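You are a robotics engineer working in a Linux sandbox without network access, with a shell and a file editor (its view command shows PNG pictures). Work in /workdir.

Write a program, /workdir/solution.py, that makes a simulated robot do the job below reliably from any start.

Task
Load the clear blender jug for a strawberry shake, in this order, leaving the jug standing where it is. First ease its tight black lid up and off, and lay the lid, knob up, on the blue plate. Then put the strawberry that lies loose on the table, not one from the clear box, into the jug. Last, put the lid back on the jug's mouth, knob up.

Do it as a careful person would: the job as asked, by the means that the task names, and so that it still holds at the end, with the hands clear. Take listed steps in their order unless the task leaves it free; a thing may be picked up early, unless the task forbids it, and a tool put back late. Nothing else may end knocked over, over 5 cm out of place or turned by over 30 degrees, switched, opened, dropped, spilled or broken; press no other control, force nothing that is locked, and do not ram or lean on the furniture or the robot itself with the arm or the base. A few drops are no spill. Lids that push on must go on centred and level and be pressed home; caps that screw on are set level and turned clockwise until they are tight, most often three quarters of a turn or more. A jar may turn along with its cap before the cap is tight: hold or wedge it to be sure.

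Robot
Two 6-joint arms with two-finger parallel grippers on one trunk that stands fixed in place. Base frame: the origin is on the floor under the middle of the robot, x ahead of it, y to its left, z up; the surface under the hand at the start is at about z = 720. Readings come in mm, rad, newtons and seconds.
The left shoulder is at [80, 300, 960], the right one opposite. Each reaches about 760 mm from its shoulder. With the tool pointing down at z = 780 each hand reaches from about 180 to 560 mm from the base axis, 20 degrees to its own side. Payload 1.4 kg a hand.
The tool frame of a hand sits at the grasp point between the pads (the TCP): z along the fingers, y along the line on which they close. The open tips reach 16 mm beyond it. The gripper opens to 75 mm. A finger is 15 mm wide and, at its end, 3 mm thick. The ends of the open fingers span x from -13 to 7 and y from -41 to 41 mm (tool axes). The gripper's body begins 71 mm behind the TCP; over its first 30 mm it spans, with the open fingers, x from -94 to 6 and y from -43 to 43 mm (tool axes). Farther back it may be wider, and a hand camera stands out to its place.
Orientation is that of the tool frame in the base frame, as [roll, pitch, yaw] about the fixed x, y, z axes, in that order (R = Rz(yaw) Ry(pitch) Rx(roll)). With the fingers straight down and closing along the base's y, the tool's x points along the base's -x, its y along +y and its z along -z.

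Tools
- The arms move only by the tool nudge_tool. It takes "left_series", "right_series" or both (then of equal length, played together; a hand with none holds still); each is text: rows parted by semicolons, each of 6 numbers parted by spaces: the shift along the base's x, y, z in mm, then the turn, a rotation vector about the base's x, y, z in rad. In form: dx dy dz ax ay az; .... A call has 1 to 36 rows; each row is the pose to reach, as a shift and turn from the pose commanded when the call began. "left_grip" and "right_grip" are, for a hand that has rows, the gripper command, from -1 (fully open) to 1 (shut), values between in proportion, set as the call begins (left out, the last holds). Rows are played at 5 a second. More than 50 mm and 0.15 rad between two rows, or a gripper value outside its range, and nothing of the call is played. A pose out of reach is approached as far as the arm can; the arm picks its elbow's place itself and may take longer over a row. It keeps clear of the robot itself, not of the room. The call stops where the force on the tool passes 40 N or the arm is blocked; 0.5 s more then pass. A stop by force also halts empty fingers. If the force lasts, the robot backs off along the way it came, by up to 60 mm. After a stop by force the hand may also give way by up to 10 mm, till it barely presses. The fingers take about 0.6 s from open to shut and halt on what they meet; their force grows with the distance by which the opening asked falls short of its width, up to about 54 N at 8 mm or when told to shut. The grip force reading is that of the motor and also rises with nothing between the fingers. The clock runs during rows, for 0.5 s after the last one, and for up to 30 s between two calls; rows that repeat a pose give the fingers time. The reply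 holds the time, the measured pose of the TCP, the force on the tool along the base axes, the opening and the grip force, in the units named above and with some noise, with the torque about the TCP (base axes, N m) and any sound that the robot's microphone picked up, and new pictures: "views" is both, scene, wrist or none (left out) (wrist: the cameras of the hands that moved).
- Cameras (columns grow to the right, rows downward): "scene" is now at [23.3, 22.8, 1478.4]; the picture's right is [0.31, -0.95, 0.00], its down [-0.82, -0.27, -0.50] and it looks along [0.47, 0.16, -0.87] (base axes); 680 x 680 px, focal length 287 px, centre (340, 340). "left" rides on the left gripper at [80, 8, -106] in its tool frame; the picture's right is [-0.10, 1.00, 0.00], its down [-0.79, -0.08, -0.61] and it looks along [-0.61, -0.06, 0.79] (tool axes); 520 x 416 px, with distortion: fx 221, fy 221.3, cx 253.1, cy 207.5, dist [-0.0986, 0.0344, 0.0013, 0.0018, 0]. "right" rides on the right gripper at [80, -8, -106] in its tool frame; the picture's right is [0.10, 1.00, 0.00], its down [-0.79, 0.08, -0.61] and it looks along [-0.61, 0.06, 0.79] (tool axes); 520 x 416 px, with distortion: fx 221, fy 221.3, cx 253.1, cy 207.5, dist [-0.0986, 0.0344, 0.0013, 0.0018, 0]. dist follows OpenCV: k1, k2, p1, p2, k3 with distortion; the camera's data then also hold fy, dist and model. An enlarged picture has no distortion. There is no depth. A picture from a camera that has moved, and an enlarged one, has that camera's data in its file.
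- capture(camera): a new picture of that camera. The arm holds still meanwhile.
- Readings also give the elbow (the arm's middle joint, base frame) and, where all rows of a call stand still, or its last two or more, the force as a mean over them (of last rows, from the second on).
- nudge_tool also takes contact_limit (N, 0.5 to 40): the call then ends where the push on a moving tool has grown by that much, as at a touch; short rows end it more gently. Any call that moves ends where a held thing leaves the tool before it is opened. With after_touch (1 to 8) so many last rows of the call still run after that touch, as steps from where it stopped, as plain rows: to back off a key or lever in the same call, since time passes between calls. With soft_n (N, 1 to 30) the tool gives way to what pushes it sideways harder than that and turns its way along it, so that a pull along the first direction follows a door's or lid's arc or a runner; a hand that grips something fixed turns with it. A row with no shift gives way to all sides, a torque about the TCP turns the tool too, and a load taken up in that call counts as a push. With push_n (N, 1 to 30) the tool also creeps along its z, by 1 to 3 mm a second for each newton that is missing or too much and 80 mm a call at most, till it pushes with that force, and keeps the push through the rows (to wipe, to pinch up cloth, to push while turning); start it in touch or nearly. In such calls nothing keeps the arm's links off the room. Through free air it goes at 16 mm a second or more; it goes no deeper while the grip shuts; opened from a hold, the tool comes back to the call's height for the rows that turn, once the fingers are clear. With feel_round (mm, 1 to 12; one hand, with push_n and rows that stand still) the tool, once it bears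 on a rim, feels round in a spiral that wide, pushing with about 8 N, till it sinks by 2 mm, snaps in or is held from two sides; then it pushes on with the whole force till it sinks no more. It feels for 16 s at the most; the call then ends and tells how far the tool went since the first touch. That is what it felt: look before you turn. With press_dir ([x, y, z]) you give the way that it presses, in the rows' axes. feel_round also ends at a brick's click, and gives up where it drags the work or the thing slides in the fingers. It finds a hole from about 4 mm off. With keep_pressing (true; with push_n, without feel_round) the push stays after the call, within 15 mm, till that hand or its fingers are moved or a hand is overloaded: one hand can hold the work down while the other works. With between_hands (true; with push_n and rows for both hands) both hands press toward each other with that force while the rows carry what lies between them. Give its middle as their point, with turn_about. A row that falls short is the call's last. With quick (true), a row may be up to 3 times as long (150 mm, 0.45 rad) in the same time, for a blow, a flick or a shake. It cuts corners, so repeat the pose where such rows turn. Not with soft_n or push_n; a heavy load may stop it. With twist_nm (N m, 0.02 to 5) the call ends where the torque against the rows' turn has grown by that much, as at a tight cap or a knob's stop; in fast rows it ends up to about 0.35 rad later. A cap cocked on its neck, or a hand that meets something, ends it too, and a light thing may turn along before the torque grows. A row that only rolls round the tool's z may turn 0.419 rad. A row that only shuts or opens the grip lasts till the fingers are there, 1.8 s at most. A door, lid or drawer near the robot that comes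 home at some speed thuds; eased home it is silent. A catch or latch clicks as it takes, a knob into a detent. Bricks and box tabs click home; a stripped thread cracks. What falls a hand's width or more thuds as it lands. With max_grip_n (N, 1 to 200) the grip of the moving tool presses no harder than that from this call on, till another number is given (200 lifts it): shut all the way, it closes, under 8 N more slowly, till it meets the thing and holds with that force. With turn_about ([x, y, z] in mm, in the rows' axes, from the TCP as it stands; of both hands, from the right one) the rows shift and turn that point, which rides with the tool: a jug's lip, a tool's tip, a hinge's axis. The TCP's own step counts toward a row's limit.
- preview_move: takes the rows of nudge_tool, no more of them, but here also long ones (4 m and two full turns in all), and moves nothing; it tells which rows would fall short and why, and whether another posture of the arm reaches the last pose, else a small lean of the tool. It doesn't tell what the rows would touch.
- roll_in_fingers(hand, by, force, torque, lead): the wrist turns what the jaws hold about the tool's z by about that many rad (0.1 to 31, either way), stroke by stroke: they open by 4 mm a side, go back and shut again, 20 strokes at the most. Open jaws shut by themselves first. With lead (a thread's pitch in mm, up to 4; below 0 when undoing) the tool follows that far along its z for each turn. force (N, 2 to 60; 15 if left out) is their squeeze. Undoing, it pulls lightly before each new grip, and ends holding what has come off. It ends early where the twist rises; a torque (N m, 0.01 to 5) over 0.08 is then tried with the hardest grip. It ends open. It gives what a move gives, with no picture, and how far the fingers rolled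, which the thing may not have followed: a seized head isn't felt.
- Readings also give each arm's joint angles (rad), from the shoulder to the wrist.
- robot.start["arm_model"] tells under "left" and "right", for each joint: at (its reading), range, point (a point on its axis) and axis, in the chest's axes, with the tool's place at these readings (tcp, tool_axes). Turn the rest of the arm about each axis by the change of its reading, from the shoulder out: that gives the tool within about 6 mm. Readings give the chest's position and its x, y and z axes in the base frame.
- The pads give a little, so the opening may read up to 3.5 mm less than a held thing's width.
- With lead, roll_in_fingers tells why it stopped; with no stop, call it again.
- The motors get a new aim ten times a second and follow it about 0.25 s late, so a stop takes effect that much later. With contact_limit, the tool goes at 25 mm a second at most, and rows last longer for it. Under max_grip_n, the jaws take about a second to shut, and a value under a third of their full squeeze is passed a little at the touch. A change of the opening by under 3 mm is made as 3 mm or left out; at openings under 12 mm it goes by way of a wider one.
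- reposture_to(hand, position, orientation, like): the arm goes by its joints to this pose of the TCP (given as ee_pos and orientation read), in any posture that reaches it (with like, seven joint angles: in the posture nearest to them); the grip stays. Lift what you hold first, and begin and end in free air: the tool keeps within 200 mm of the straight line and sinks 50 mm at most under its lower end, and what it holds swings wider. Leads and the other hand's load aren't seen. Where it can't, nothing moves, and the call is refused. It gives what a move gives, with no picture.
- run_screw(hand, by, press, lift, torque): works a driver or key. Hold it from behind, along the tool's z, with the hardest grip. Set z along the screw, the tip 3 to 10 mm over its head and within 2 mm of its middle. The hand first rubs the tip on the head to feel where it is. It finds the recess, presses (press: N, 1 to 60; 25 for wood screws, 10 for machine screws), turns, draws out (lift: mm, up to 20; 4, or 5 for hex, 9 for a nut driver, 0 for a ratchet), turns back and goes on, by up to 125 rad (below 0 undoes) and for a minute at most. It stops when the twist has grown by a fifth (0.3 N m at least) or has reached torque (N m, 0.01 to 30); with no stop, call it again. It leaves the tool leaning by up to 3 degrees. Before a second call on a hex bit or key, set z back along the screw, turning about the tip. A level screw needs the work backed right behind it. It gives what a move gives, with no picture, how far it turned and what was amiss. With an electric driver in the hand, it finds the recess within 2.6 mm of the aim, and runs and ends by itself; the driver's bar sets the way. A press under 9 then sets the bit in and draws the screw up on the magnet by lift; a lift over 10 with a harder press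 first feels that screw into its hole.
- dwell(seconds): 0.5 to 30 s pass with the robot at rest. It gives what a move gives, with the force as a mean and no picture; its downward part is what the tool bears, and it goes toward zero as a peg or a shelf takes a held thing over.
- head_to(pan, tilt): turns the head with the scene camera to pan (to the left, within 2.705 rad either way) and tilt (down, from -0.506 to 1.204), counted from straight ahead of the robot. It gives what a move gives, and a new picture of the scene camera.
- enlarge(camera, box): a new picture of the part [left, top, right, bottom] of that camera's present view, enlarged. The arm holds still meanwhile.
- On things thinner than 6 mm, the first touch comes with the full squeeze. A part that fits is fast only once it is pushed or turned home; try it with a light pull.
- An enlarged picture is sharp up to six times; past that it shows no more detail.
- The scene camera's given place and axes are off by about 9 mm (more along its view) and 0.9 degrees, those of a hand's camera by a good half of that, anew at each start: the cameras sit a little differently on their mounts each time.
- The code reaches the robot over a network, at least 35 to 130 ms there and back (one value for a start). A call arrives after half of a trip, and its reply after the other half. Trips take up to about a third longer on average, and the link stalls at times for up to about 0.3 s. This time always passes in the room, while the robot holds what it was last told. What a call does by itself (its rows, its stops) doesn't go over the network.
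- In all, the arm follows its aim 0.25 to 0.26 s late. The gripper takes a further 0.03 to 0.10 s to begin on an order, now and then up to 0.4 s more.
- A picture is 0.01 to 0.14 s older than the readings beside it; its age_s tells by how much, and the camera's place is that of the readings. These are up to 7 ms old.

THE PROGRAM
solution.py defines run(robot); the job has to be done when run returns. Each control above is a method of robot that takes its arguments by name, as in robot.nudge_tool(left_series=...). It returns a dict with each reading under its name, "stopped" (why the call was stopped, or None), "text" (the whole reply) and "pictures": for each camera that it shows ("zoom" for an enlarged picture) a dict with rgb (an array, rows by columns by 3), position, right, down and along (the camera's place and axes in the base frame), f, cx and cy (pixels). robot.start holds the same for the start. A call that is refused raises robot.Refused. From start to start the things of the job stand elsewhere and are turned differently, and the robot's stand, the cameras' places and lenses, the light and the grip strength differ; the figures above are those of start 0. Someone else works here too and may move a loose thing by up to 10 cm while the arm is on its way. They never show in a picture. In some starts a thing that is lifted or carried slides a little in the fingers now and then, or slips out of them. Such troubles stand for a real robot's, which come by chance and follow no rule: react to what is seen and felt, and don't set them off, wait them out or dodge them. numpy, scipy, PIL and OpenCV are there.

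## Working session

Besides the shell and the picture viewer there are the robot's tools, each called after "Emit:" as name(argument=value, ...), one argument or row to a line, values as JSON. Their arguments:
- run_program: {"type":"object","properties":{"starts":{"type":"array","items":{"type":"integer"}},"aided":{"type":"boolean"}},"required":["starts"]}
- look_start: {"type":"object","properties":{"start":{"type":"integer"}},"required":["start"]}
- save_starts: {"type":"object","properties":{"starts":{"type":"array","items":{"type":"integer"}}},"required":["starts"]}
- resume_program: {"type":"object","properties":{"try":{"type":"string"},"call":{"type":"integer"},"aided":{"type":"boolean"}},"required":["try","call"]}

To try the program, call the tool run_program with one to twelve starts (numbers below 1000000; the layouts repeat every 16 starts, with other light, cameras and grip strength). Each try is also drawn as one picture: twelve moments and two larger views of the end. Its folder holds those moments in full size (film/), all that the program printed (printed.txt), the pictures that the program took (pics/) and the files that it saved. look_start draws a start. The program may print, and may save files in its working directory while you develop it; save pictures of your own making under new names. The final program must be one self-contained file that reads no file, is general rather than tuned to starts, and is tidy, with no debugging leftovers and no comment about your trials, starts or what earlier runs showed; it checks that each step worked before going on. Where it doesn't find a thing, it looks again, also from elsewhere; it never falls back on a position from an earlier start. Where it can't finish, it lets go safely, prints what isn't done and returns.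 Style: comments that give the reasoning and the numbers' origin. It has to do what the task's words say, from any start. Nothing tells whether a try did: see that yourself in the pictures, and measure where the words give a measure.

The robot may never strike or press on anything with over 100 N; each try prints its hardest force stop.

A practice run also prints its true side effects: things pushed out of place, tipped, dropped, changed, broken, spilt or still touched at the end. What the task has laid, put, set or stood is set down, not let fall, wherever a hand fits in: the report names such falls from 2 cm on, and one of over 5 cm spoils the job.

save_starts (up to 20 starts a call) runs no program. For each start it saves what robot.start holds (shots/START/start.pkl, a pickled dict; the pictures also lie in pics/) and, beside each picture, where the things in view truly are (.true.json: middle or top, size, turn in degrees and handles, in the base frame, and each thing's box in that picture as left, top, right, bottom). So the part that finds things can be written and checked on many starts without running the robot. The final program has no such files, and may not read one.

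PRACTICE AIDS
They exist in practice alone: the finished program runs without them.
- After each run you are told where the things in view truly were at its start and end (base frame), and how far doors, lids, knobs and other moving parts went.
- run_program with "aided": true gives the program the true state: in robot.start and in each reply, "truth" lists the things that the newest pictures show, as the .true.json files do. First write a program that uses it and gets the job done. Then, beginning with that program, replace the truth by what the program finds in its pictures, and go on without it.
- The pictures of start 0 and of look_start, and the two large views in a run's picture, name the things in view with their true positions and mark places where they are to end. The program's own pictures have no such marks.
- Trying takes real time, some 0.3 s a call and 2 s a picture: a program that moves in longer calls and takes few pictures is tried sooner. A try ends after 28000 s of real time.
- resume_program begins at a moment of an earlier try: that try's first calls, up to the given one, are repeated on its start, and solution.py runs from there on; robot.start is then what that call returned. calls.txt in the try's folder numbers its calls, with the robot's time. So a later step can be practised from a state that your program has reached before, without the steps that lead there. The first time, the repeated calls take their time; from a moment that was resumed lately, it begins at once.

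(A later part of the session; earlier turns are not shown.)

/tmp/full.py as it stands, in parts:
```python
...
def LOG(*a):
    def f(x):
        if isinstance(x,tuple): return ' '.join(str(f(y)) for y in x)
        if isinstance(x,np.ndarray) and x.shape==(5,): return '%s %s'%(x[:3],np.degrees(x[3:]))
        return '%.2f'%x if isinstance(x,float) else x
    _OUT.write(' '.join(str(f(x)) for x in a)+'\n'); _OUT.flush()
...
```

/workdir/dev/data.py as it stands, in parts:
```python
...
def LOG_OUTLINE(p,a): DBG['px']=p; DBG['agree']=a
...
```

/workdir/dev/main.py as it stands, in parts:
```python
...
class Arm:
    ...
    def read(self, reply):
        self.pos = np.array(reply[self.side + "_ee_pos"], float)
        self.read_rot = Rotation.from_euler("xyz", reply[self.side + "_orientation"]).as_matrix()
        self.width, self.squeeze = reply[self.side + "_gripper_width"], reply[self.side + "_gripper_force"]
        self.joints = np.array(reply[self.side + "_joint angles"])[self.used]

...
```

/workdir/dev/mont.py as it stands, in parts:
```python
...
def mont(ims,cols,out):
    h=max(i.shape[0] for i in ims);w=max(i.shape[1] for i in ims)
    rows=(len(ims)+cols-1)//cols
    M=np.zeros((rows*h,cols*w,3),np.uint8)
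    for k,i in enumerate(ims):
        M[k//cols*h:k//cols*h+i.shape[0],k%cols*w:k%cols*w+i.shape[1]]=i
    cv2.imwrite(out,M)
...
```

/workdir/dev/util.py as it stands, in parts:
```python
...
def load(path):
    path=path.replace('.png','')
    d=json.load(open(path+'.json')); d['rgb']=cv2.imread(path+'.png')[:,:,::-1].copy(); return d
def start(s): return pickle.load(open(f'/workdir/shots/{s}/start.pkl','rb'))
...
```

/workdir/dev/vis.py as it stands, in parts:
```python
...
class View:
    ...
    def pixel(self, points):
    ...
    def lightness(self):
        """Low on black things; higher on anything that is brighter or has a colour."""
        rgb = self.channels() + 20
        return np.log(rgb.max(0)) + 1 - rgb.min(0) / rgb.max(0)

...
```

View /workdir/runs/053_start63/film.png

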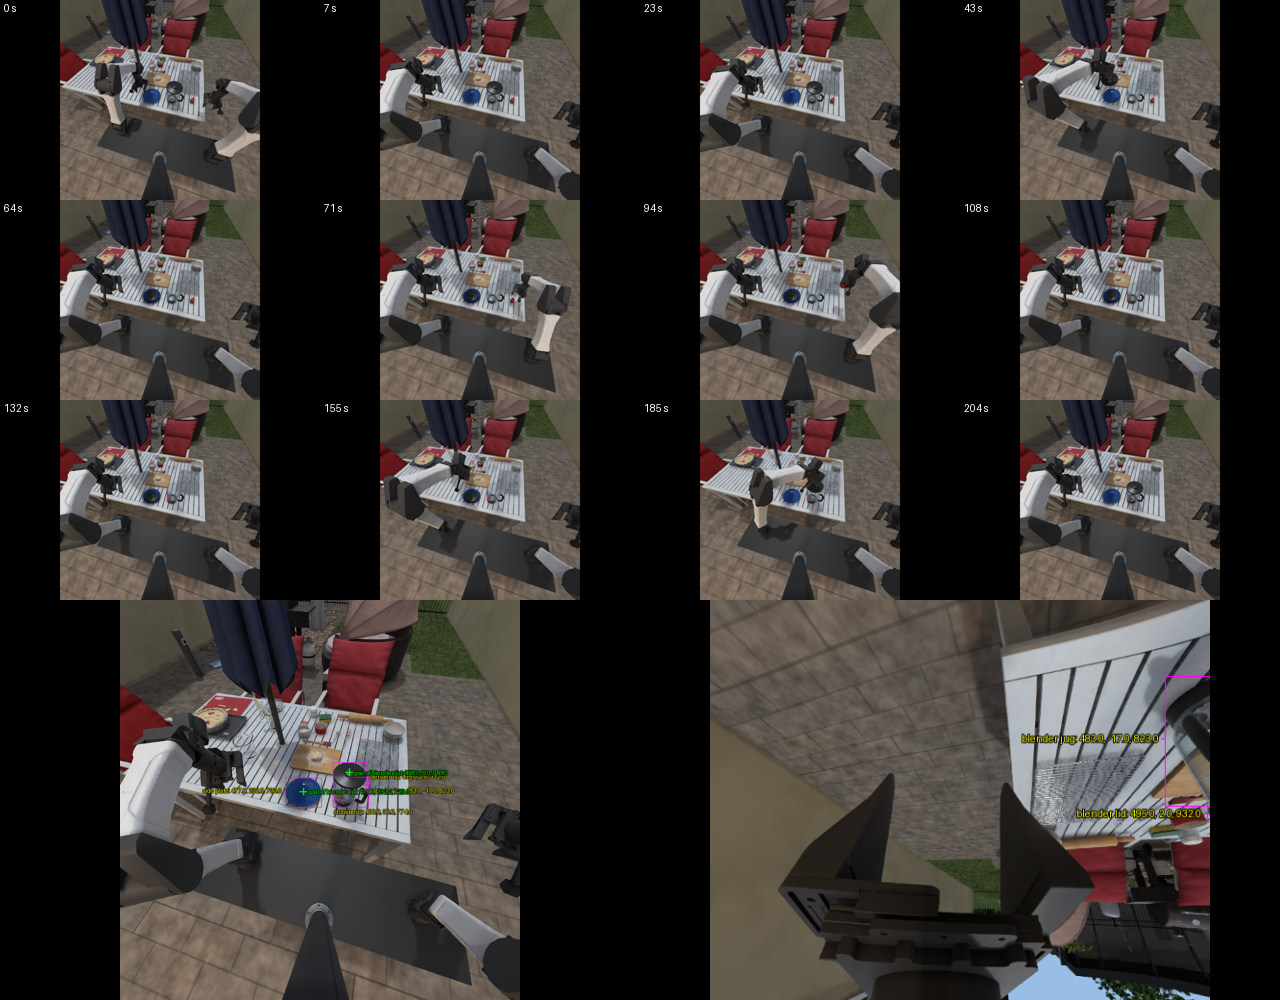

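```bash
cd /workdir && ls runs/053_start53/pics | grep -v json | tr '\n' ' '; sed -n 176,230p runs/053_start53/log.txt | cut -c1-160; cat dev/mont.py; cat dev/util.py | head -60
```

```text
000_left.png 000_right.png 000_scene.png 006_scene.png 007_zoom.png 008_scene.png 009_zoom.png 010_zoom.png 012_right.png 018_left.png 021_scene.png 022_zoom.png 023_scene.png 024_zoom.png 025_zoom.png 028_left.png 030_left.png 032_left.png 035_left.png 037_left.png 038_zoom.png 045_zoom.png 051_left.png 052_zoom.png 073_scene.png 074_zoom.png 075_scene.png 076_zoom.png 077_zoom.png 078_scene.png 079_zoom.png 080_zoom.png 084_right.png 086_right.png 088_right.png 091_right.png 118_zoom.png 119_scene.png 120_zoom.png 121_zoom.png 124_left.png 127_left.png 129_left.png 131_left.png 136_scene.png 137_zoom.png 138_zoom.png 141_left.png 144_left.png 146_left.png 148_left.png 150_left.png 152_left.png 154_left.png 157_left.png 164_left.png 166_left.png 167_zoom.png 186_scene.png 187_zoom.png 188_zoom.png   #117 enlarge scene | 
flat lid [444.8 334.3 739. ] [445.4 334.4 739. ] [ 0. -0.] 0.57
  #118 enlarge scene | 
foot [ 0.1 -0.   0. ] 0.88 0.84
left t 137.20 pos [ 393.8  310.8 1021.4] by [134.6 -89.7  -2.6] f [0.5 2.  2. ] w 74.80 0.00 
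left t 139.40 pos [398.4 311.8 827.4] by [   1.8    1.6 -193.4] f [-0.7 -2.   2.7] w 74.80 0.10 
  #121 capture left | 
hover [434.2 323.8 737. ] [ 0.9 -0.2] 0.74
left t 141.60 pos [421.7 322.3 790. ] by [ 27.   10.8 -34.3] f [-1.3 -0.5  3. ] w 74.80 0.10 
  #123 capture left | 
near [435.  324.2 737.4] [ 0.8 -0.2] 0.63 miss [-4.7 -0.8 20.4]
left t 143.10 pos [426.6 323.7 779.2] by [  4.5   0.9 -10.5] f [-1.5 -0.8  2.6] w 74.80 0.00 
  #125 capture left | 
near [435.2 323.9 736.9] [ 0.8 -0.1] 0.57 miss [ 0.2  0.8 10.2]
left t 144.50 pos [426.3 323.7 769.1] by [ -0.1  -0.6 -10.2] f [-0.2 -0.9  3.4] w 74.80 0.00 
  #127 capture left | 
near [438.4 323.6 736.8] [ 0.8 -0.1] 0.57 miss [-3.5  0.8  0.1]
left t 145.70 pos [431.3 323.1 771.3] by [ 3.4 -0.9 -0.2] f [-1.7  0.4  2.8] w 74.80 0.10 
  #129 capture left | 
near [439.2 322.  736.8] [ 0.8 -0.1] 0.36 miss [1.  2.  2.4]
left t 146.90 pos [429.9 321.2 768.3] by [-0.8 -1.9 -2.4] f [0.  0.4 1.9] w 74.80 0.10 
  #131 capture left | 
near [435.2 322.7 736.7] [ 0.8 -0.1] 0.61 miss [ 3.4 -0.7 -0.5]
left t 148.10 pos [427.  321.7 767.1] by [-3.4  0.7  0.5] f [ 0.1 -0.1 -1.7] w 74.80 0.00 
  #133 capture left | 
near [435.1 322.7 736.8] [ 0.8 -0.1] 0.64 miss [ 0.5 -0.4 -1.9]
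left t 149.90 pos [427.  321.9 767.1] by [0. 0. 0.] f [ 0.7 -0.6  0.4] w 50.80 51.00 
  #135 capture left | 
held [433.5 322.9 736.8] [ 0.7 -0.1] 0.63 slid [-1.6  0.2 -0. ] [-0.  0.]
left t 151.30 pos [424.3 321.8 771.6] by [ 0.1  0.4 10. ] f [ 2.  -0.9 -4.2] w 50.80 50.60 
left t 152.60 pos [426.  322.  780.3] by [2.8 0.5 9.9] f [ 0.4 -0.1 -4.4] w 51.00 51.00 
left t 153.80 pos [426.8 321.8 791.4] by [ 1.1  0.3 10. ] f [1.5 0.3 0.4] w 51.00 51.50 
left t 156.80 pos [ 428.   321.3 1007.8] by [  0.2  -0.1 223.6] f [ 4.1  0.8 -1. ] w 51.00 50.80 
left t 159.80 pos [ 573.8    3.4 1022.3] by [ 146.7 -322.7    5.4] f [-9.7  4.8 -5.1] w 51.00 51.10 
  #141 capture left | 
held [582.5  -0.8 992.7] [-0.4 -0.7] 0.86 slid [ 2.2 -1.4  0.6] [0.  0.2]
left t 161.80 pos [573.3   0.4 993.4] by [ -1.5  -3.4 -32.8] f [-0.4  0.5  1.1] w 51.00 50.70 
  #143 capture left | 
held [581.4  -3.8 963.4] [-0.  0.] 0.82 slid [-0.3 -0.1 -0.3] [0.1 0.2]
  #144 enlarge scene | 
foot [ 0.1 -0.2  0. ] 0.84 0.84
left t 163.60 pos [573.4   0.4 985.3] by [-0.7 -0.5 -6. ] f [-5.3  3.3 -1.1] w 51.00 51.20 
lower [ 0.8  0.4 27.5] [0.  0.1] 0.00
left t 164.90 pos [572.6  -0.6 982.3] by [-0.8 -0.5 -6. ] f [ 0.8 -0.4  2.1] w 51.00 51.40 
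lower [-0.1 -0.5 24.5] [0.1 0.2] 0.00
left t 166.20 pos [572.4  -1.  973.1] by [-0.   0.5 -6. ] f [ 2.6 -1.   0.9] w 51.00 51.00 
lower [-0.2 -0.9 15.3] [ 0.1 -0. ] 0.00
left t 167.40 pos [571.9  -0.4 967.3] by [ 0.2  0.9 -6. ] f [-2.6  2.7 -0.4] w 51.00 50.90 
lower [-0.7 -0.4  9.5] [-0.1  0.1] 0.00
left t 168.60 pos [573.1  -0.5 964. ] by [ 0.7  0.3 -6. ] f [-0.1  0.9  1.4] w 51.00 50.70 
lower [ 0.7 -0.5  6.3] [-0.2 -0.4] 0.00
left t 169.80 pos [573.   -0.4 958. ] by [-2.3  1.4 -5.9] f [ 3.4 -2.4  3. ] w 51.00 50.80 
lower [ 0.7 -0.5  0.3] [-0.4 -0.6] 0.00
left t 170.80 pos [572.5  -1.3 957.8] by [-2.2  1.3 -2.9] f [ 1.4 -1.9  3.3] w 51.00 50.80 
lower [ 0.2 -1.4  0.1] [-0.3 -0.6] 0.00
import sys,cv2,numpy as np
def mont(ims,cols,out):
    h=max(i.shape[0] for i in ims);w=max(i.shape[1] for i in ims)
    rows=(len(ims)+cols-1)//cols
    M=np.zeros((rows*h,cols*w,3),np.uint8)
    for k,i in enumerate(ims):
        M[k//cols*h:k//cols*h+i.shape[0],k%cols*w:k%cols*w+i.shape[1]]=i
    cv2.imwrite(out,M)
if __name__=='__main__':
    mont([cv2.imread(f) for f in sys.argv[3:]],int(sys.argv[2]),sys.argv[1])
import json,cv2,numpy as np,pickle,glob
from mont import mont
np.set_printoptions(precision=2, suppress=True, linewidth=170)
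def load(path):
    path=path.replace('.png','')
    d=json.load(open(path+'.json')); d['rgb']=cv2.imread(path+'.png')[:,:,::-1].copy(); return d
def start(s): return pickle.load(open(f'/workdir/shots/{s}/start.pkl','rb'))
def true(s,cam='scene'): return {t['name']:t for t in json.load(open(f'/workdir/shots/{s}/pics/000_{cam}.true.json'))['things']}
def draw(view,DBG,k=1,im=None):
    if im is None: im=cv2.resize(view.rgb[:,:,::-1],None,fx=k,fy=k,interpolation=cv2.INTER_CUBIC)
    for p,a in zip(DBG['px'],DBG['agree']):
        cv2.circle(im,tuple(np.round(((p+.5)*k-.5)*16).astype(int).tolist()),16,(0,255,0) if a else (0,0,255),-1,cv2.LINE_AA,4)
    return im
```

```bash
cd /workdir && P=runs/053_start53/pics; python3 dev/mont.py dev/m.png 3 $P/124_left.png $P/127_left.png $P/129_left.png $P/131_left.png $P/150_left.png $P/154_left.png; for d in runs/053_* runs/047_*; do echo $d $(grep "^near" $d/log.txt | sed -E 's/.*\] ([0-9.]+) miss.*/\1/' | tr '\n' ' '); done
```

```text
runs/053_start48 0.91 0.90 0.86 0.69 0.71 0.64
runs/053_start53 0.74 0.67 0.73 0.65 0.47 0.33 0.63 0.57 0.57 0.36 0.61 0.64
runs/053_start54 0.95 0.95 0.90 0.50 0.49 0.49
runs/053_start56 0.90 0.99 0.86 0.64 0.64 0.62 0.65
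runs/053_start57 0.95 0.97 0.77 0.73 0.76 0.69
runs/053_start58 0.97 0.96 0.88 0.89 0.55 0.55 0.50 0.52
runs/053_start59 0.93 0.82 0.67 0.69 0.51 0.56 0.54 0.56
runs/053_start60 0.79 1.00 0.85 0.62 0.69 0.74 0.70
runs/053_start61 0.94 0.84 0.77 0.74 0.69 0.64 0.63
runs/053_start62 0.99 0.96 0.83 0.69 0.64 0.66 0.63 0.61
runs/053_start63 0.92 0.90 0.76 0.68 0.71 0.73 0.72 0.60 0.54 0.68 0.71 0.62 0.54 0.63 0.62
runs/053_start65 0.81 0.98 0.85 0.78 0.78 0.73 0.72
runs/047_start41 0.92 0.90 0.75 0.59 0.63 0.60 0.70
runs/047_start42 0.96 0.90 0.83 0.80 0.60 0.52 0.60 0.62
runs/047_start43 0.94 0.96 0.79 0.77 0.80 0.75 0.71 0.78
runs/047_start44 0.89 0.99 0.86
runs/047_start45 0.92 0.98 0.82 0.78 0.83 0.71 0.66
runs/047_start46 0.98 0.97 0.86
runs/047_start47 0.95 0.98 0.78 0.75 0.69 0.67 0.75 0.74 0.73 0.70
runs/047_start49 0.97 0.93 0.84 0.74 0.69 0.68 0.57
runs/047_start50 0.90 0.85 0.86 0.54 0.58 0.65 0.67 0.63
runs/047_start51 0.94 0.94 0.85 0.82 0.86 0.73 0.73 0.70
runs/047_start52 0.92 0.99 0.84 0.72 0.65 0.51 0.55
runs/047_start55 1.00 0.97 0.90 0.61 0.58 0.67 0.64
```

View /workdir/dev/m.png

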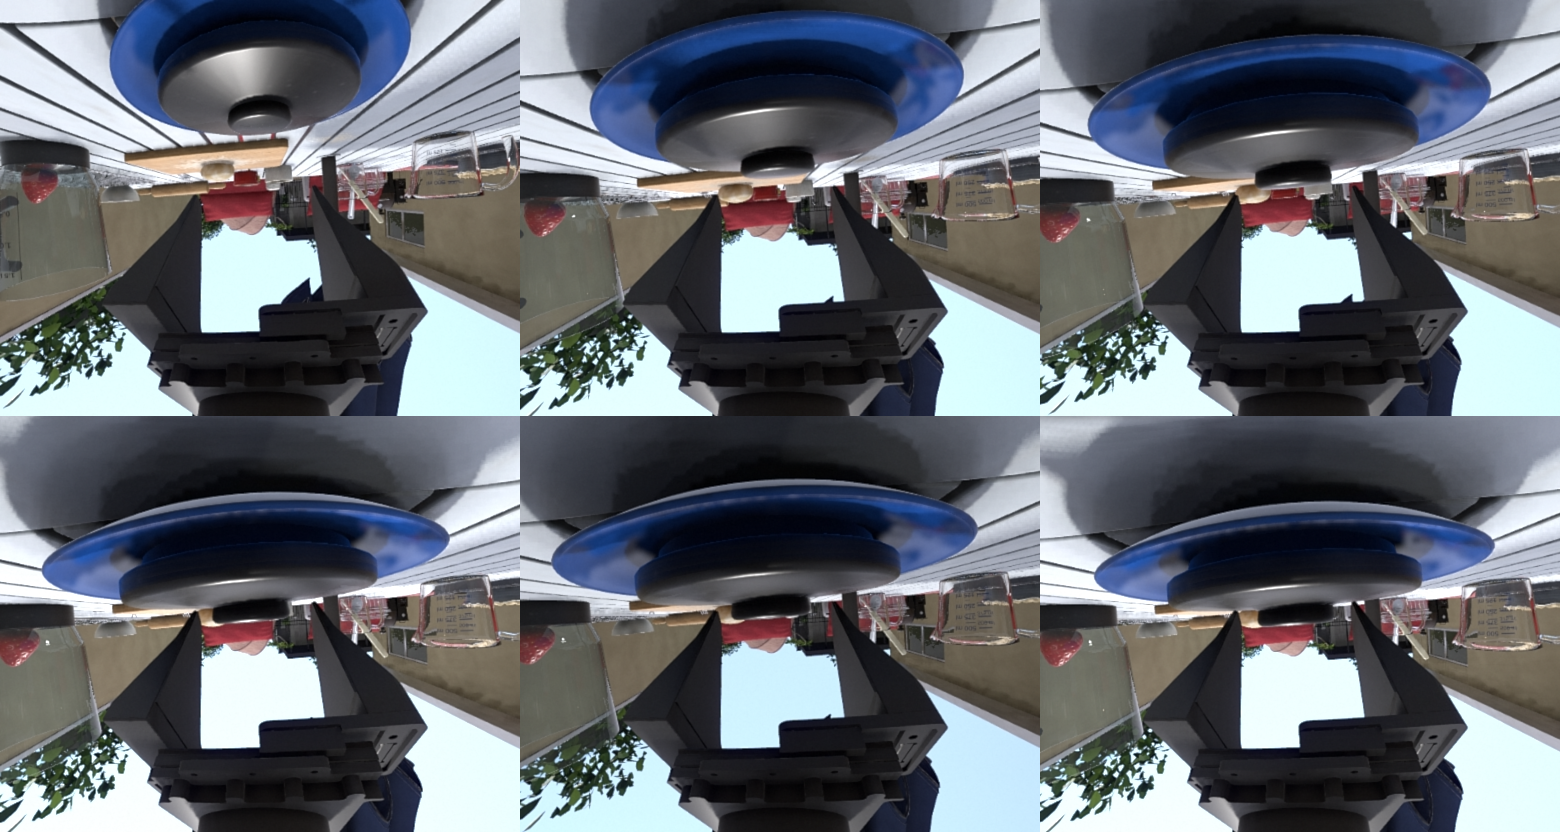

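```bash
cd /workdir && cat > dev/replay.py <<'EOF'
"""Replays logged runs through the present code and records the lid fits."""
import sys,pickle,glob,cv2,numpy as np,inspect,io,contextlib
def code():
    g={}
    exec(open('/workdir/dev/vis.py').read()+open('/workdir/dev/main.py').read()+"\ndef LOG(*a): pass\ndef LOG_OUTLINE(*a): pass\n",g)
    return g
class Mock:
    class Refused(Exception): pass
    def __init__(s,d):
        s.log=pickle.load(open(d+'/log.pkl','rb')); s.i=0
        s.files=[f for f in sorted(glob.glob(d+'/pics/*.png')) if '/000_' not in f]
        s.start=s.log[0][2]
        for k in s.start['pictures']: s.start['pictures'][k]['rgb']=cv2.imread(d+'/pics/000_%s.png'%k)[:,:,::-1].copy()
    def __getattr__(s,n):
        def f(**k):
            s.i+=1; name,kk,r=s.log[s.i]
            assert name==n,(s.i,name,n)
            for key in r.get('pictures',{}) :
                fn=s.files.pop(0); assert key in fn,(key,fn)
                r['pictures'][key]['rgb']=cv2.imread(fn)[:,:,::-1].copy(); r['pictures'][key]['fn']=fn
            return r
        return f
def one(d):
    g=code(); rec=[]; fit=g['fit_lid']
    def hook(view,guess,shifts,spread=g['FREE']):
        r=fit(view,guess,shifts,spread)
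        rec.append(dict(run=d,who=sys._getframe(1).f_code.co_name,view=dict(view.__dict__),guess=guess.copy(),shifts=shifts if len(shifts)<5000 else None,spread=spread,res=r))
        return r
    g['fit_lid']=hook
    with contextlib.redirect_stdout(io.StringIO()): g['run'](Mock(d))
    return [r for r in rec if r['shifts'] is not None]
if __name__=='__main__':
    from multiprocessing import Pool
    ds=sorted(glob.glob('/workdir/runs/05[23]_*'))
    ds=[d for d in ds if '053_' in d]
    with Pool(4) as p: R=sum(p.map(one,ds),[])
    pickle.dump(R,open('/workdir/dev/lidfits.pkl','wb')); print(len(R))
EOF
nproc; time python3 dev/replay.py
```

```text
2
346
real	1m1.255s
user	1m52.365s
sys	0m5.880s
```

```bash
cd /workdir && cat > dev/t17.py <<'EOF'
import sys,pickle,numpy as np
sys.path.insert(0,'dev')
from replay import code
np.set_printoptions(precision=1, suppress=True, linewidth=200)
g=code(); R=pickle.load(open('dev/lidfits.pkl','rb'))
prev=None
for r in R:
    if r['who'] not in('take_lid',): prev=None; continue
    if r['guess'][2]>850: continue
    v=g['View'].__new__(g['View']); v.__dict__.update(r['view'])
    guess=r['guess'] if prev is None else prev
    im=v.lightness()
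    out=[]
    a=g['fit_lid'](v,guess,g['NEARBY'],g['AT_REST'])
    b=g['fit_body'](v,im,g['LID'],g['lid_rotation'],guess,g['AT_REST'],3)
    c=g['fit_body'](v,im,g['LID'],g['lid_rotation'],guess,(1,1,1,.003,.003),3)
    best=max([a,b],key=lambda f:f[1]); 
    print(r['run'][-2:],'old',r['res'][0][:3],'%.2f'%r['res'][1],'|',*['%s %.2f |'%(f[0][:3]-guess[:3],f[1]) for f in (a,b,c)])
    prev=best[0]
EOF
python3 dev/t17.py
```

```text
48 old [384.4 371.3 747. ] 0.69 | [-0.2 -0.6 -0.8] 0.69 | [-0.2 -0.6 -0.8] 0.69 | [-0.2 -0.6 -0.8] 0.70 |
48 old [384.  370.5 747. ] 0.71 | [-0.5 -0.8  0. ] 0.71 | [-0.5 -0.8  0. ] 0.71 | [-0.5 -0.7  0. ] 0.71 |
48 old [383.8 369.3 747. ] 0.64 | [-0.1 -1.2 -0. ] 0.64 | [-0.1 -1.2 -0. ] 0.64 | [-0.1 -1.2 -0. ] 0.64 |
53 old [434.7 324.  737.4] 0.65 | [-0.4  1.2  0.5] 0.65 | [-0.4  1.2  0.5] 0.65 | [-0.3  1.1  0.4] 0.67 |
53 old [437.4 324.4 737.3] 0.47 | [ 2.7  0.4 -0.1] 0.47 | [ 0.3  0.2 -0.1] 0.52 | [ 0.2  0.2 -0.1] 0.51 |
53 old [448.3 324.6 736.6] 0.33 | [ -8.  -11.4   1.4] 0.33 | [-0.7 -0.6 -0.7] 0.62 | [-0.3 -0.4 -0.6] 0.62 |
53 old [435.  324.2 737.4] 0.63 | [0.8 0.4 0.4] 0.63 | [0.8 0.4 0.4] 0.63 | [0.7 0.4 0.5] 0.63 |
53 old [435.2 323.9 736.9] 0.57 | [ 0.2 -0.3 -0.5] 0.57 | [ 0.2 -0.3 -0.5] 0.57 | [ 0.1 -0.3 -0.5] 0.56 |
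53 old [438.4 323.6 736.8] 0.57 | [ 3.2 -0.3 -0.1] 0.57 | [-2.  -0.3 -0.5] 0.67 | [-1.6 -0.2 -0.5] 0.66 |
53 old [439.2 322.  736.8] 0.36 | [-0.4 -2.8  0.5] 0.51 | [ 0.2 -1.6  0.1] 0.54 | [ 0.3 -1.3  0.2] 0.54 |
53 old [435.2 322.7 736.7] 0.61 | [ 2.2 -0.3  0.4] 0.62 | [ 0.7 -0.3  0.2] 0.62 | [ 0.5 -0.2  0.2] 0.62 |
53 old [435.1 322.7 736.8] 0.64 | [-0.   1.4  0.1] 0.65 | [-0.2  1.3  0.1] 0.63 | [-0.1  0.7  0.1] 0.65 |
54 old [438.8 333.5 737.8] 0.50 | [-4.6  1.4 -0.1] 0.50 | [0.2 0.7 0.2] 0.51 | [ 0.2  0.1 -0. ] 0.51 |
54 old [438.2 333.6 737.2] 0.49 | [-4.6  0.9 -0.8] 0.52 | [-4.1  0.8 -0.8] 0.46 | [-1.8  0.8 -0.5] 0.32 |
54 old [436.2 333.2 736.9] 0.49 | [-2.7 -0.5 -0.4] 0.49 | [-1.1 -0.4  0.4] 0.49 | [-0.7 -0.4  0.3] 0.47 |
56 old [444.  352.  739.1] 0.64 | [-0.6 -0.5  0.7] 0.64 | [-0.6 -0.5  0.8] 0.63 | [-0.5 -0.4  0.7] 0.64 |
56 old [443.7 351.9 739.2] 0.64 | [-0.3 -0.   0.1] 0.64 | [-0.4 -0.   0.1] 0.64 | [-0.3 -0.   0.1] 0.64 |
56 old [443.5 351.6 739.2] 0.62 | [-0.2 -0.3  0.1] 0.62 | [-0.1 -0.3  0.1] 0.62 | [-0.2 -0.3  0.1] 0.61 |
56 old [443.8 351.4 739.2] 0.65 | [ 0.3 -0.2 -0. ] 0.65 | [ 0.3 -0.2 -0. ] 0.64 | [ 0.3 -0.2 -0. ] 0.64 |
57 old [486.9 163.8 747.1] 0.73 | [ 0.4 -0.  -0. ] 0.73 | [ 0.5 -0.  -0. ] 0.72 | [ 0.4 -0.   0. ] 0.73 |
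57 old [487.3 164.9 747.4] 0.76 | [0.4 1.1 0.3] 0.76 | [0.4 1.1 0.3] 0.76 | [0.4 1.  0.2] 0.76 |
57 old [487.5 165.4 747.3] 0.69 | [ 0.2  0.5 -0.1] 0.69 | [ 0.2  0.5 -0.1] 0.68 | [ 0.2  0.4 -0.1] 0.69 |
58 old [474.6 286.6 739.1] 0.55 | [-0.8  1.9  0.1] 0.55 | [-0.8  1.9  0.1] 0.55 | [-0.7  1.8  0.1] 0.55 |
58 old [474.1 286.9 739.5] 0.55 | [-0.4  0.3  0.4] 0.55 | [-0.4  0.3  0.4] 0.56 | [-0.4  0.3  0.4] 0.55 |
58 old [473.7 286.9 739.3] 0.50 | [-0.6 -0.1 -0.2] 0.50 | [-0.6 -0.1 -0.2] 0.51 | [-0.4  0.  -0.2] 0.50 |
58 old [474.  286.5 739.5] 0.52 | [ 0.6 -0.2  0.2] 0.53 | [ 0.6 -0.2  0.2] 0.53 | [ 0.5 -0.2  0.2] 0.53 |
59 old [481.5 312.  739.4] 0.69 | [-1.1 -0.3  0.3] 0.69 | [-1.1 -0.3  0.3] 0.68 | [-0.5 -0.5  0.2] 0.65 |
59 old [482.8 311.6 739.3] 0.51 | [ 1.3 -0.3 -0. ] 0.51 | [ 1.1 -0.3 -0. ] 0.51 | [ 0.9 -0.2  0. ] 0.52 |
59 old [483.2 310.9 739.7] 0.56 | [ 0.3 -0.7  0.4] 0.56 | [ 0.4 -0.7  0.4] 0.55 | [ 0.3 -0.6  0.4] 0.57 |
59 old [483.  312.3 739.8] 0.54 | [-0.1  1.3  0.1] 0.54 | [-0.1  1.3  0. ] 0.53 | [-0.3  1.1  0.1] 0.55 |
59 old [483.3 312.1 739.8] 0.56 | [ 0.3 -0.2 -0. ] 0.56 | [ 0.2 -0.2  0. ] 0.55 | [ 0.2 -0.2 -0. ] 0.55 |
60 old [515.5 295.9 733.1] 0.62 | [-1.6 -0.2  0.4] 0.62 | [-1.6 -0.2  0.4] 0.60 | [-1.4 -0.2  0.4] 0.58 |
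60 old [515.1 295.6 732.8] 0.69 | [-0.4 -0.3 -0.3] 0.69 | [-0.4 -0.3 -0.3] 0.69 | [-0.4 -0.3 -0.3] 0.69 |
60 old [515.3 295.6 732.8] 0.74 | [ 0.2 -0.  -0. ] 0.74 | [ 0.2 -0.  -0. ] 0.73 | [ 0.1 -0.  -0. ] 0.75 |
60 old [515.5 295.1 733.1] 0.70 | [ 0.2 -0.5  0.3] 0.70 | [ 0.2 -0.5  0.3] 0.68 | [ 0.1 -0.5  0.2] 0.70 |
61 old [538.9 417.4 745.3] 0.74 | [-1.3  1.9  0.3] 0.74 | [-1.4  1.9  0.3] 0.74 | [-1.2  1.8  0.2] 0.76 |
61 old [539.  416.9 745.2] 0.69 | [ 0.2 -0.4 -0. ] 0.69 | [ 0.1 -0.4 -0. ] 0.69 | [ 0.1 -0.4 -0. ] 0.69 |
61 old [539.6 416.6 745.4] 0.64 | [ 0.5 -0.3  0.1] 0.64 | [ 0.5 -0.3  0.1] 0.63 | [ 0.5 -0.3  0.1] 0.63 |
61 old [539.9 415.6 745.5] 0.63 | [ 0.4 -1.   0.2] 0.63 | [ 0.3 -1.   0.2] 0.63 | [ 0.4 -0.9  0.2] 0.59 |
62 old [477.4 291.  744.3] 0.69 | [-0.4  1.5  0.5] 0.69 | [-0.4  1.5  0.5] 0.67 | [-0.3  1.4  0.5] 0.69 |
62 old [476.9 290.7 744.4] 0.64 | [-0.5 -0.3  0.1] 0.64 | [-0.5 -0.3  0.1] 0.64 | [-0.4 -0.3  0.1] 0.64 |
62 old [476.7 290.4 744.4] 0.66 | [-0.2 -0.3 -0.1] 0.66 | [-0.2 -0.3 -0.1] 0.65 | [-0.2 -0.3 -0.1] 0.65 |
62 old [476.7 290.3 744.4] 0.63 | [-0.1 -0.1  0.1] 0.63 | [-0.1 -0.1  0.1] 0.63 | [-0.1 -0.1  0.1] 0.63 |
62 old [476.9 290.  744.4] 0.61 | [ 0.2 -0.3 -0. ] 0.61 | [ 0.2 -0.3 -0. ] 0.61 | [ 0.2 -0.3 -0. ] 0.61 |
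63 old [478.9 230.6 739.9] 0.68 | [-0.7  0.6  0.1] 0.68 | [-0.7  0.5  0.1] 0.68 | [-0.2  0.3 -0. ] 0.68 |
63 old [478.4 230.8 740.1] 0.71 | [-0.5  0.2  0.3] 0.71 | [-0.5  0.2  0.3] 0.70 | [-0.4  0.2  0.2] 0.72 |
63 old [478.5 230.7 740.1] 0.73 | [ 0.1 -0.2 -0. ] 0.73 | [ 0.1 -0.2 -0. ] 0.72 | [ 0.1 -0.1 -0. ] 0.72 |
63 old [478.6 230.1 740.1] 0.72 | [ 0.1 -0.6 -0. ] 0.72 | [ 0.1 -0.6 -0. ] 0.71 | [-0.  -0.3  0. ] 0.71 |
63 old [470.6 227.2 739.9] 0.60 | [0.  1.2 0. ] 0.60 | [0.3 1.3 0.1] 0.56 | [0.2 1.  0. ] 0.57 |
63 old [469.  227.7 740. ] 0.54 | [-1.6  0.5  0.1] 0.54 | [-1.6  0.5  0.1] 0.50 | [-0.7  0.3  0.1] 0.50 |
63 old [469.8 227.4 740.4] 0.68 | [ 0.8 -0.3  0.3] 0.68 | [ 0.9 -0.3  0.3] 0.67 | [ 0.6 -0.2  0.3] 0.68 |
63 old [469.4 227.2 740.4] 0.71 | [-0.4 -0.2 -0. ] 0.71 | [ 0.1 -0.2 -0. ] 0.65 | [ 0.1 -0.2 -0. ] 0.66 |
63 old [470.8 226.1 739.7] 0.62 | [ 0.1 -0.5 -0.1] 0.62 | [ 0.1 -0.4 -0.1] 0.61 | [ 0.1 -0.4 -0.1] 0.61 |
63 old [469.1 226.5 740.1] 0.54 | [-1.7  0.4  0.4] 0.54 | [-1.7  0.4  0.4] 0.54 | [-1.   0.2  0.3] 0.57 |
63 old [470.1 226.3 740.3] 0.63 | [ 0.9 -0.2  0.3] 0.63 | [ 1.1 -0.2  0.3] 0.60 | [ 0.8 -0.1  0.3] 0.64 |
63 old [470.2 225.9 740.5] 0.62 | [ 0.2 -0.4  0.2] 0.62 | [ 0.1 -0.4  0.2] 0.62 | [ 0.1 -0.3  0.2] 0.61 |
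65 old [490.1 416.8 733.2] 0.78 | [-1.1 -0.7  0.3] 0.78 | [-1.2 -0.7  0.3] 0.73 | [-1.1 -0.7  0.2] 0.75 |
65 old [489.3 416.9 733. ] 0.78 | [-0.7  0.  -0.3] 0.78 | [-0.8  0.  -0.3] 0.78 | [-0.7  0.  -0.3] 0.76 |
65 old [489.6 417.  733. ] 0.73 | [0.3 0.2 0. ] 0.73 | [0.3 0.2 0. ] 0.73 | [0.3 0.1 0. ] 0.72 |
65 old [490.1 416.9 733.1] 0.72 | [ 0.4 -0.1  0.1] 0.72 | [ 0.4 -0.1  0.2] 0.71 | [ 0.4 -0.1  0.2] 0.71 |
```

```bash
cd /workdir && cat > dev/t18.py <<'EOF'
import sys,pickle,numpy as np,cv2
sys.path.insert(0,'dev')
from replay import code
from mont import mont
g=code(); R=pickle.load(open('dev/lidfits.pkl','rb'))
ims=[]
for r in R:
    if r['run'][-2:]=='54' and r['who'] in('take_lid','look_at_lid','see_held_lid') and r['guess'][2]<760:
        v=g['View'].__new__(g['View']); v.__dict__.update(r['view'])
        k=2; im=cv2.resize(v.rgb[:,:,::-1],None,fx=k,fy=k,interpolation=cv2.INTER_CUBIC)
        im=(255*(im/255.)**0.6).astype(np.uint8)
        p=r['res'][0]
        for part in g['LID']:
            px=v.pixel(part@g['lid_rotation'](p).T+p[:3])
            h=cv2.convexHull(((px+.5)*k*16).astype(np.int32))
            cv2.polylines(im,[h],True,(0,255,0),1,cv2.LINE_AA,4)
        ims.append(im[0:480,140:900]); print(r['who'],p,r['res'][1])
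mont(ims,2,'dev/m.png')
EOF
python3 dev/t18.py; grep "^held" runs/053_start54/log.txt
```

```text
look_at_lid [ 4.43341791e+02  3.32108564e+02  7.37836986e+02 -7.15256512e-03
 -3.77025200e-02] 0.5520833333333334
take_lid [ 4.38778984e+02  3.33530604e+02  7.37766719e+02 -6.40812780e-03
 -3.83507520e-02] 0.5
take_lid [ 4.38223320e+02  3.33565161e+02  7.37165317e+02 -6.11036791e-03
 -3.79641803e-02] 0.49411764705882355
take_lid [ 4.36205813e+02  3.33247045e+02  7.36908127e+02 -5.84603002e-03
 -3.75037428e-02] 0.49038461538461536
see_held_lid [ 4.36440593e+02  3.35373753e+02  7.36802496e+02 -5.22303208e-03
 -3.66134000e-02] 0.47058823529411764
held [413.5 -41.6 925.4] [ 0.2 -0.2] 0.92 slid [0.4 0.2 0.1] [ 0. -0.]
held [442.8 333.1 794.2] [ 0.2 -0.3] 0.90 slid [ 0.7 -0.2  0.1] [0.1 0. ]
held [436.4 335.4 736.8] [-0.3 -2.1] 0.47 slid [ 0.2  2.1 -0.1] [0.  0.1]
held [417.5 -40.5 989.5] [2.2 0.2] 0.90 slid [ 1.5 -2.8  0.9] [2.7 0.9]
held [412.9 -42.5 949.9] [1.1 0.6] 0.92 slid [ 0.   0.  -0.4] [ 0.1 -0. ]
```

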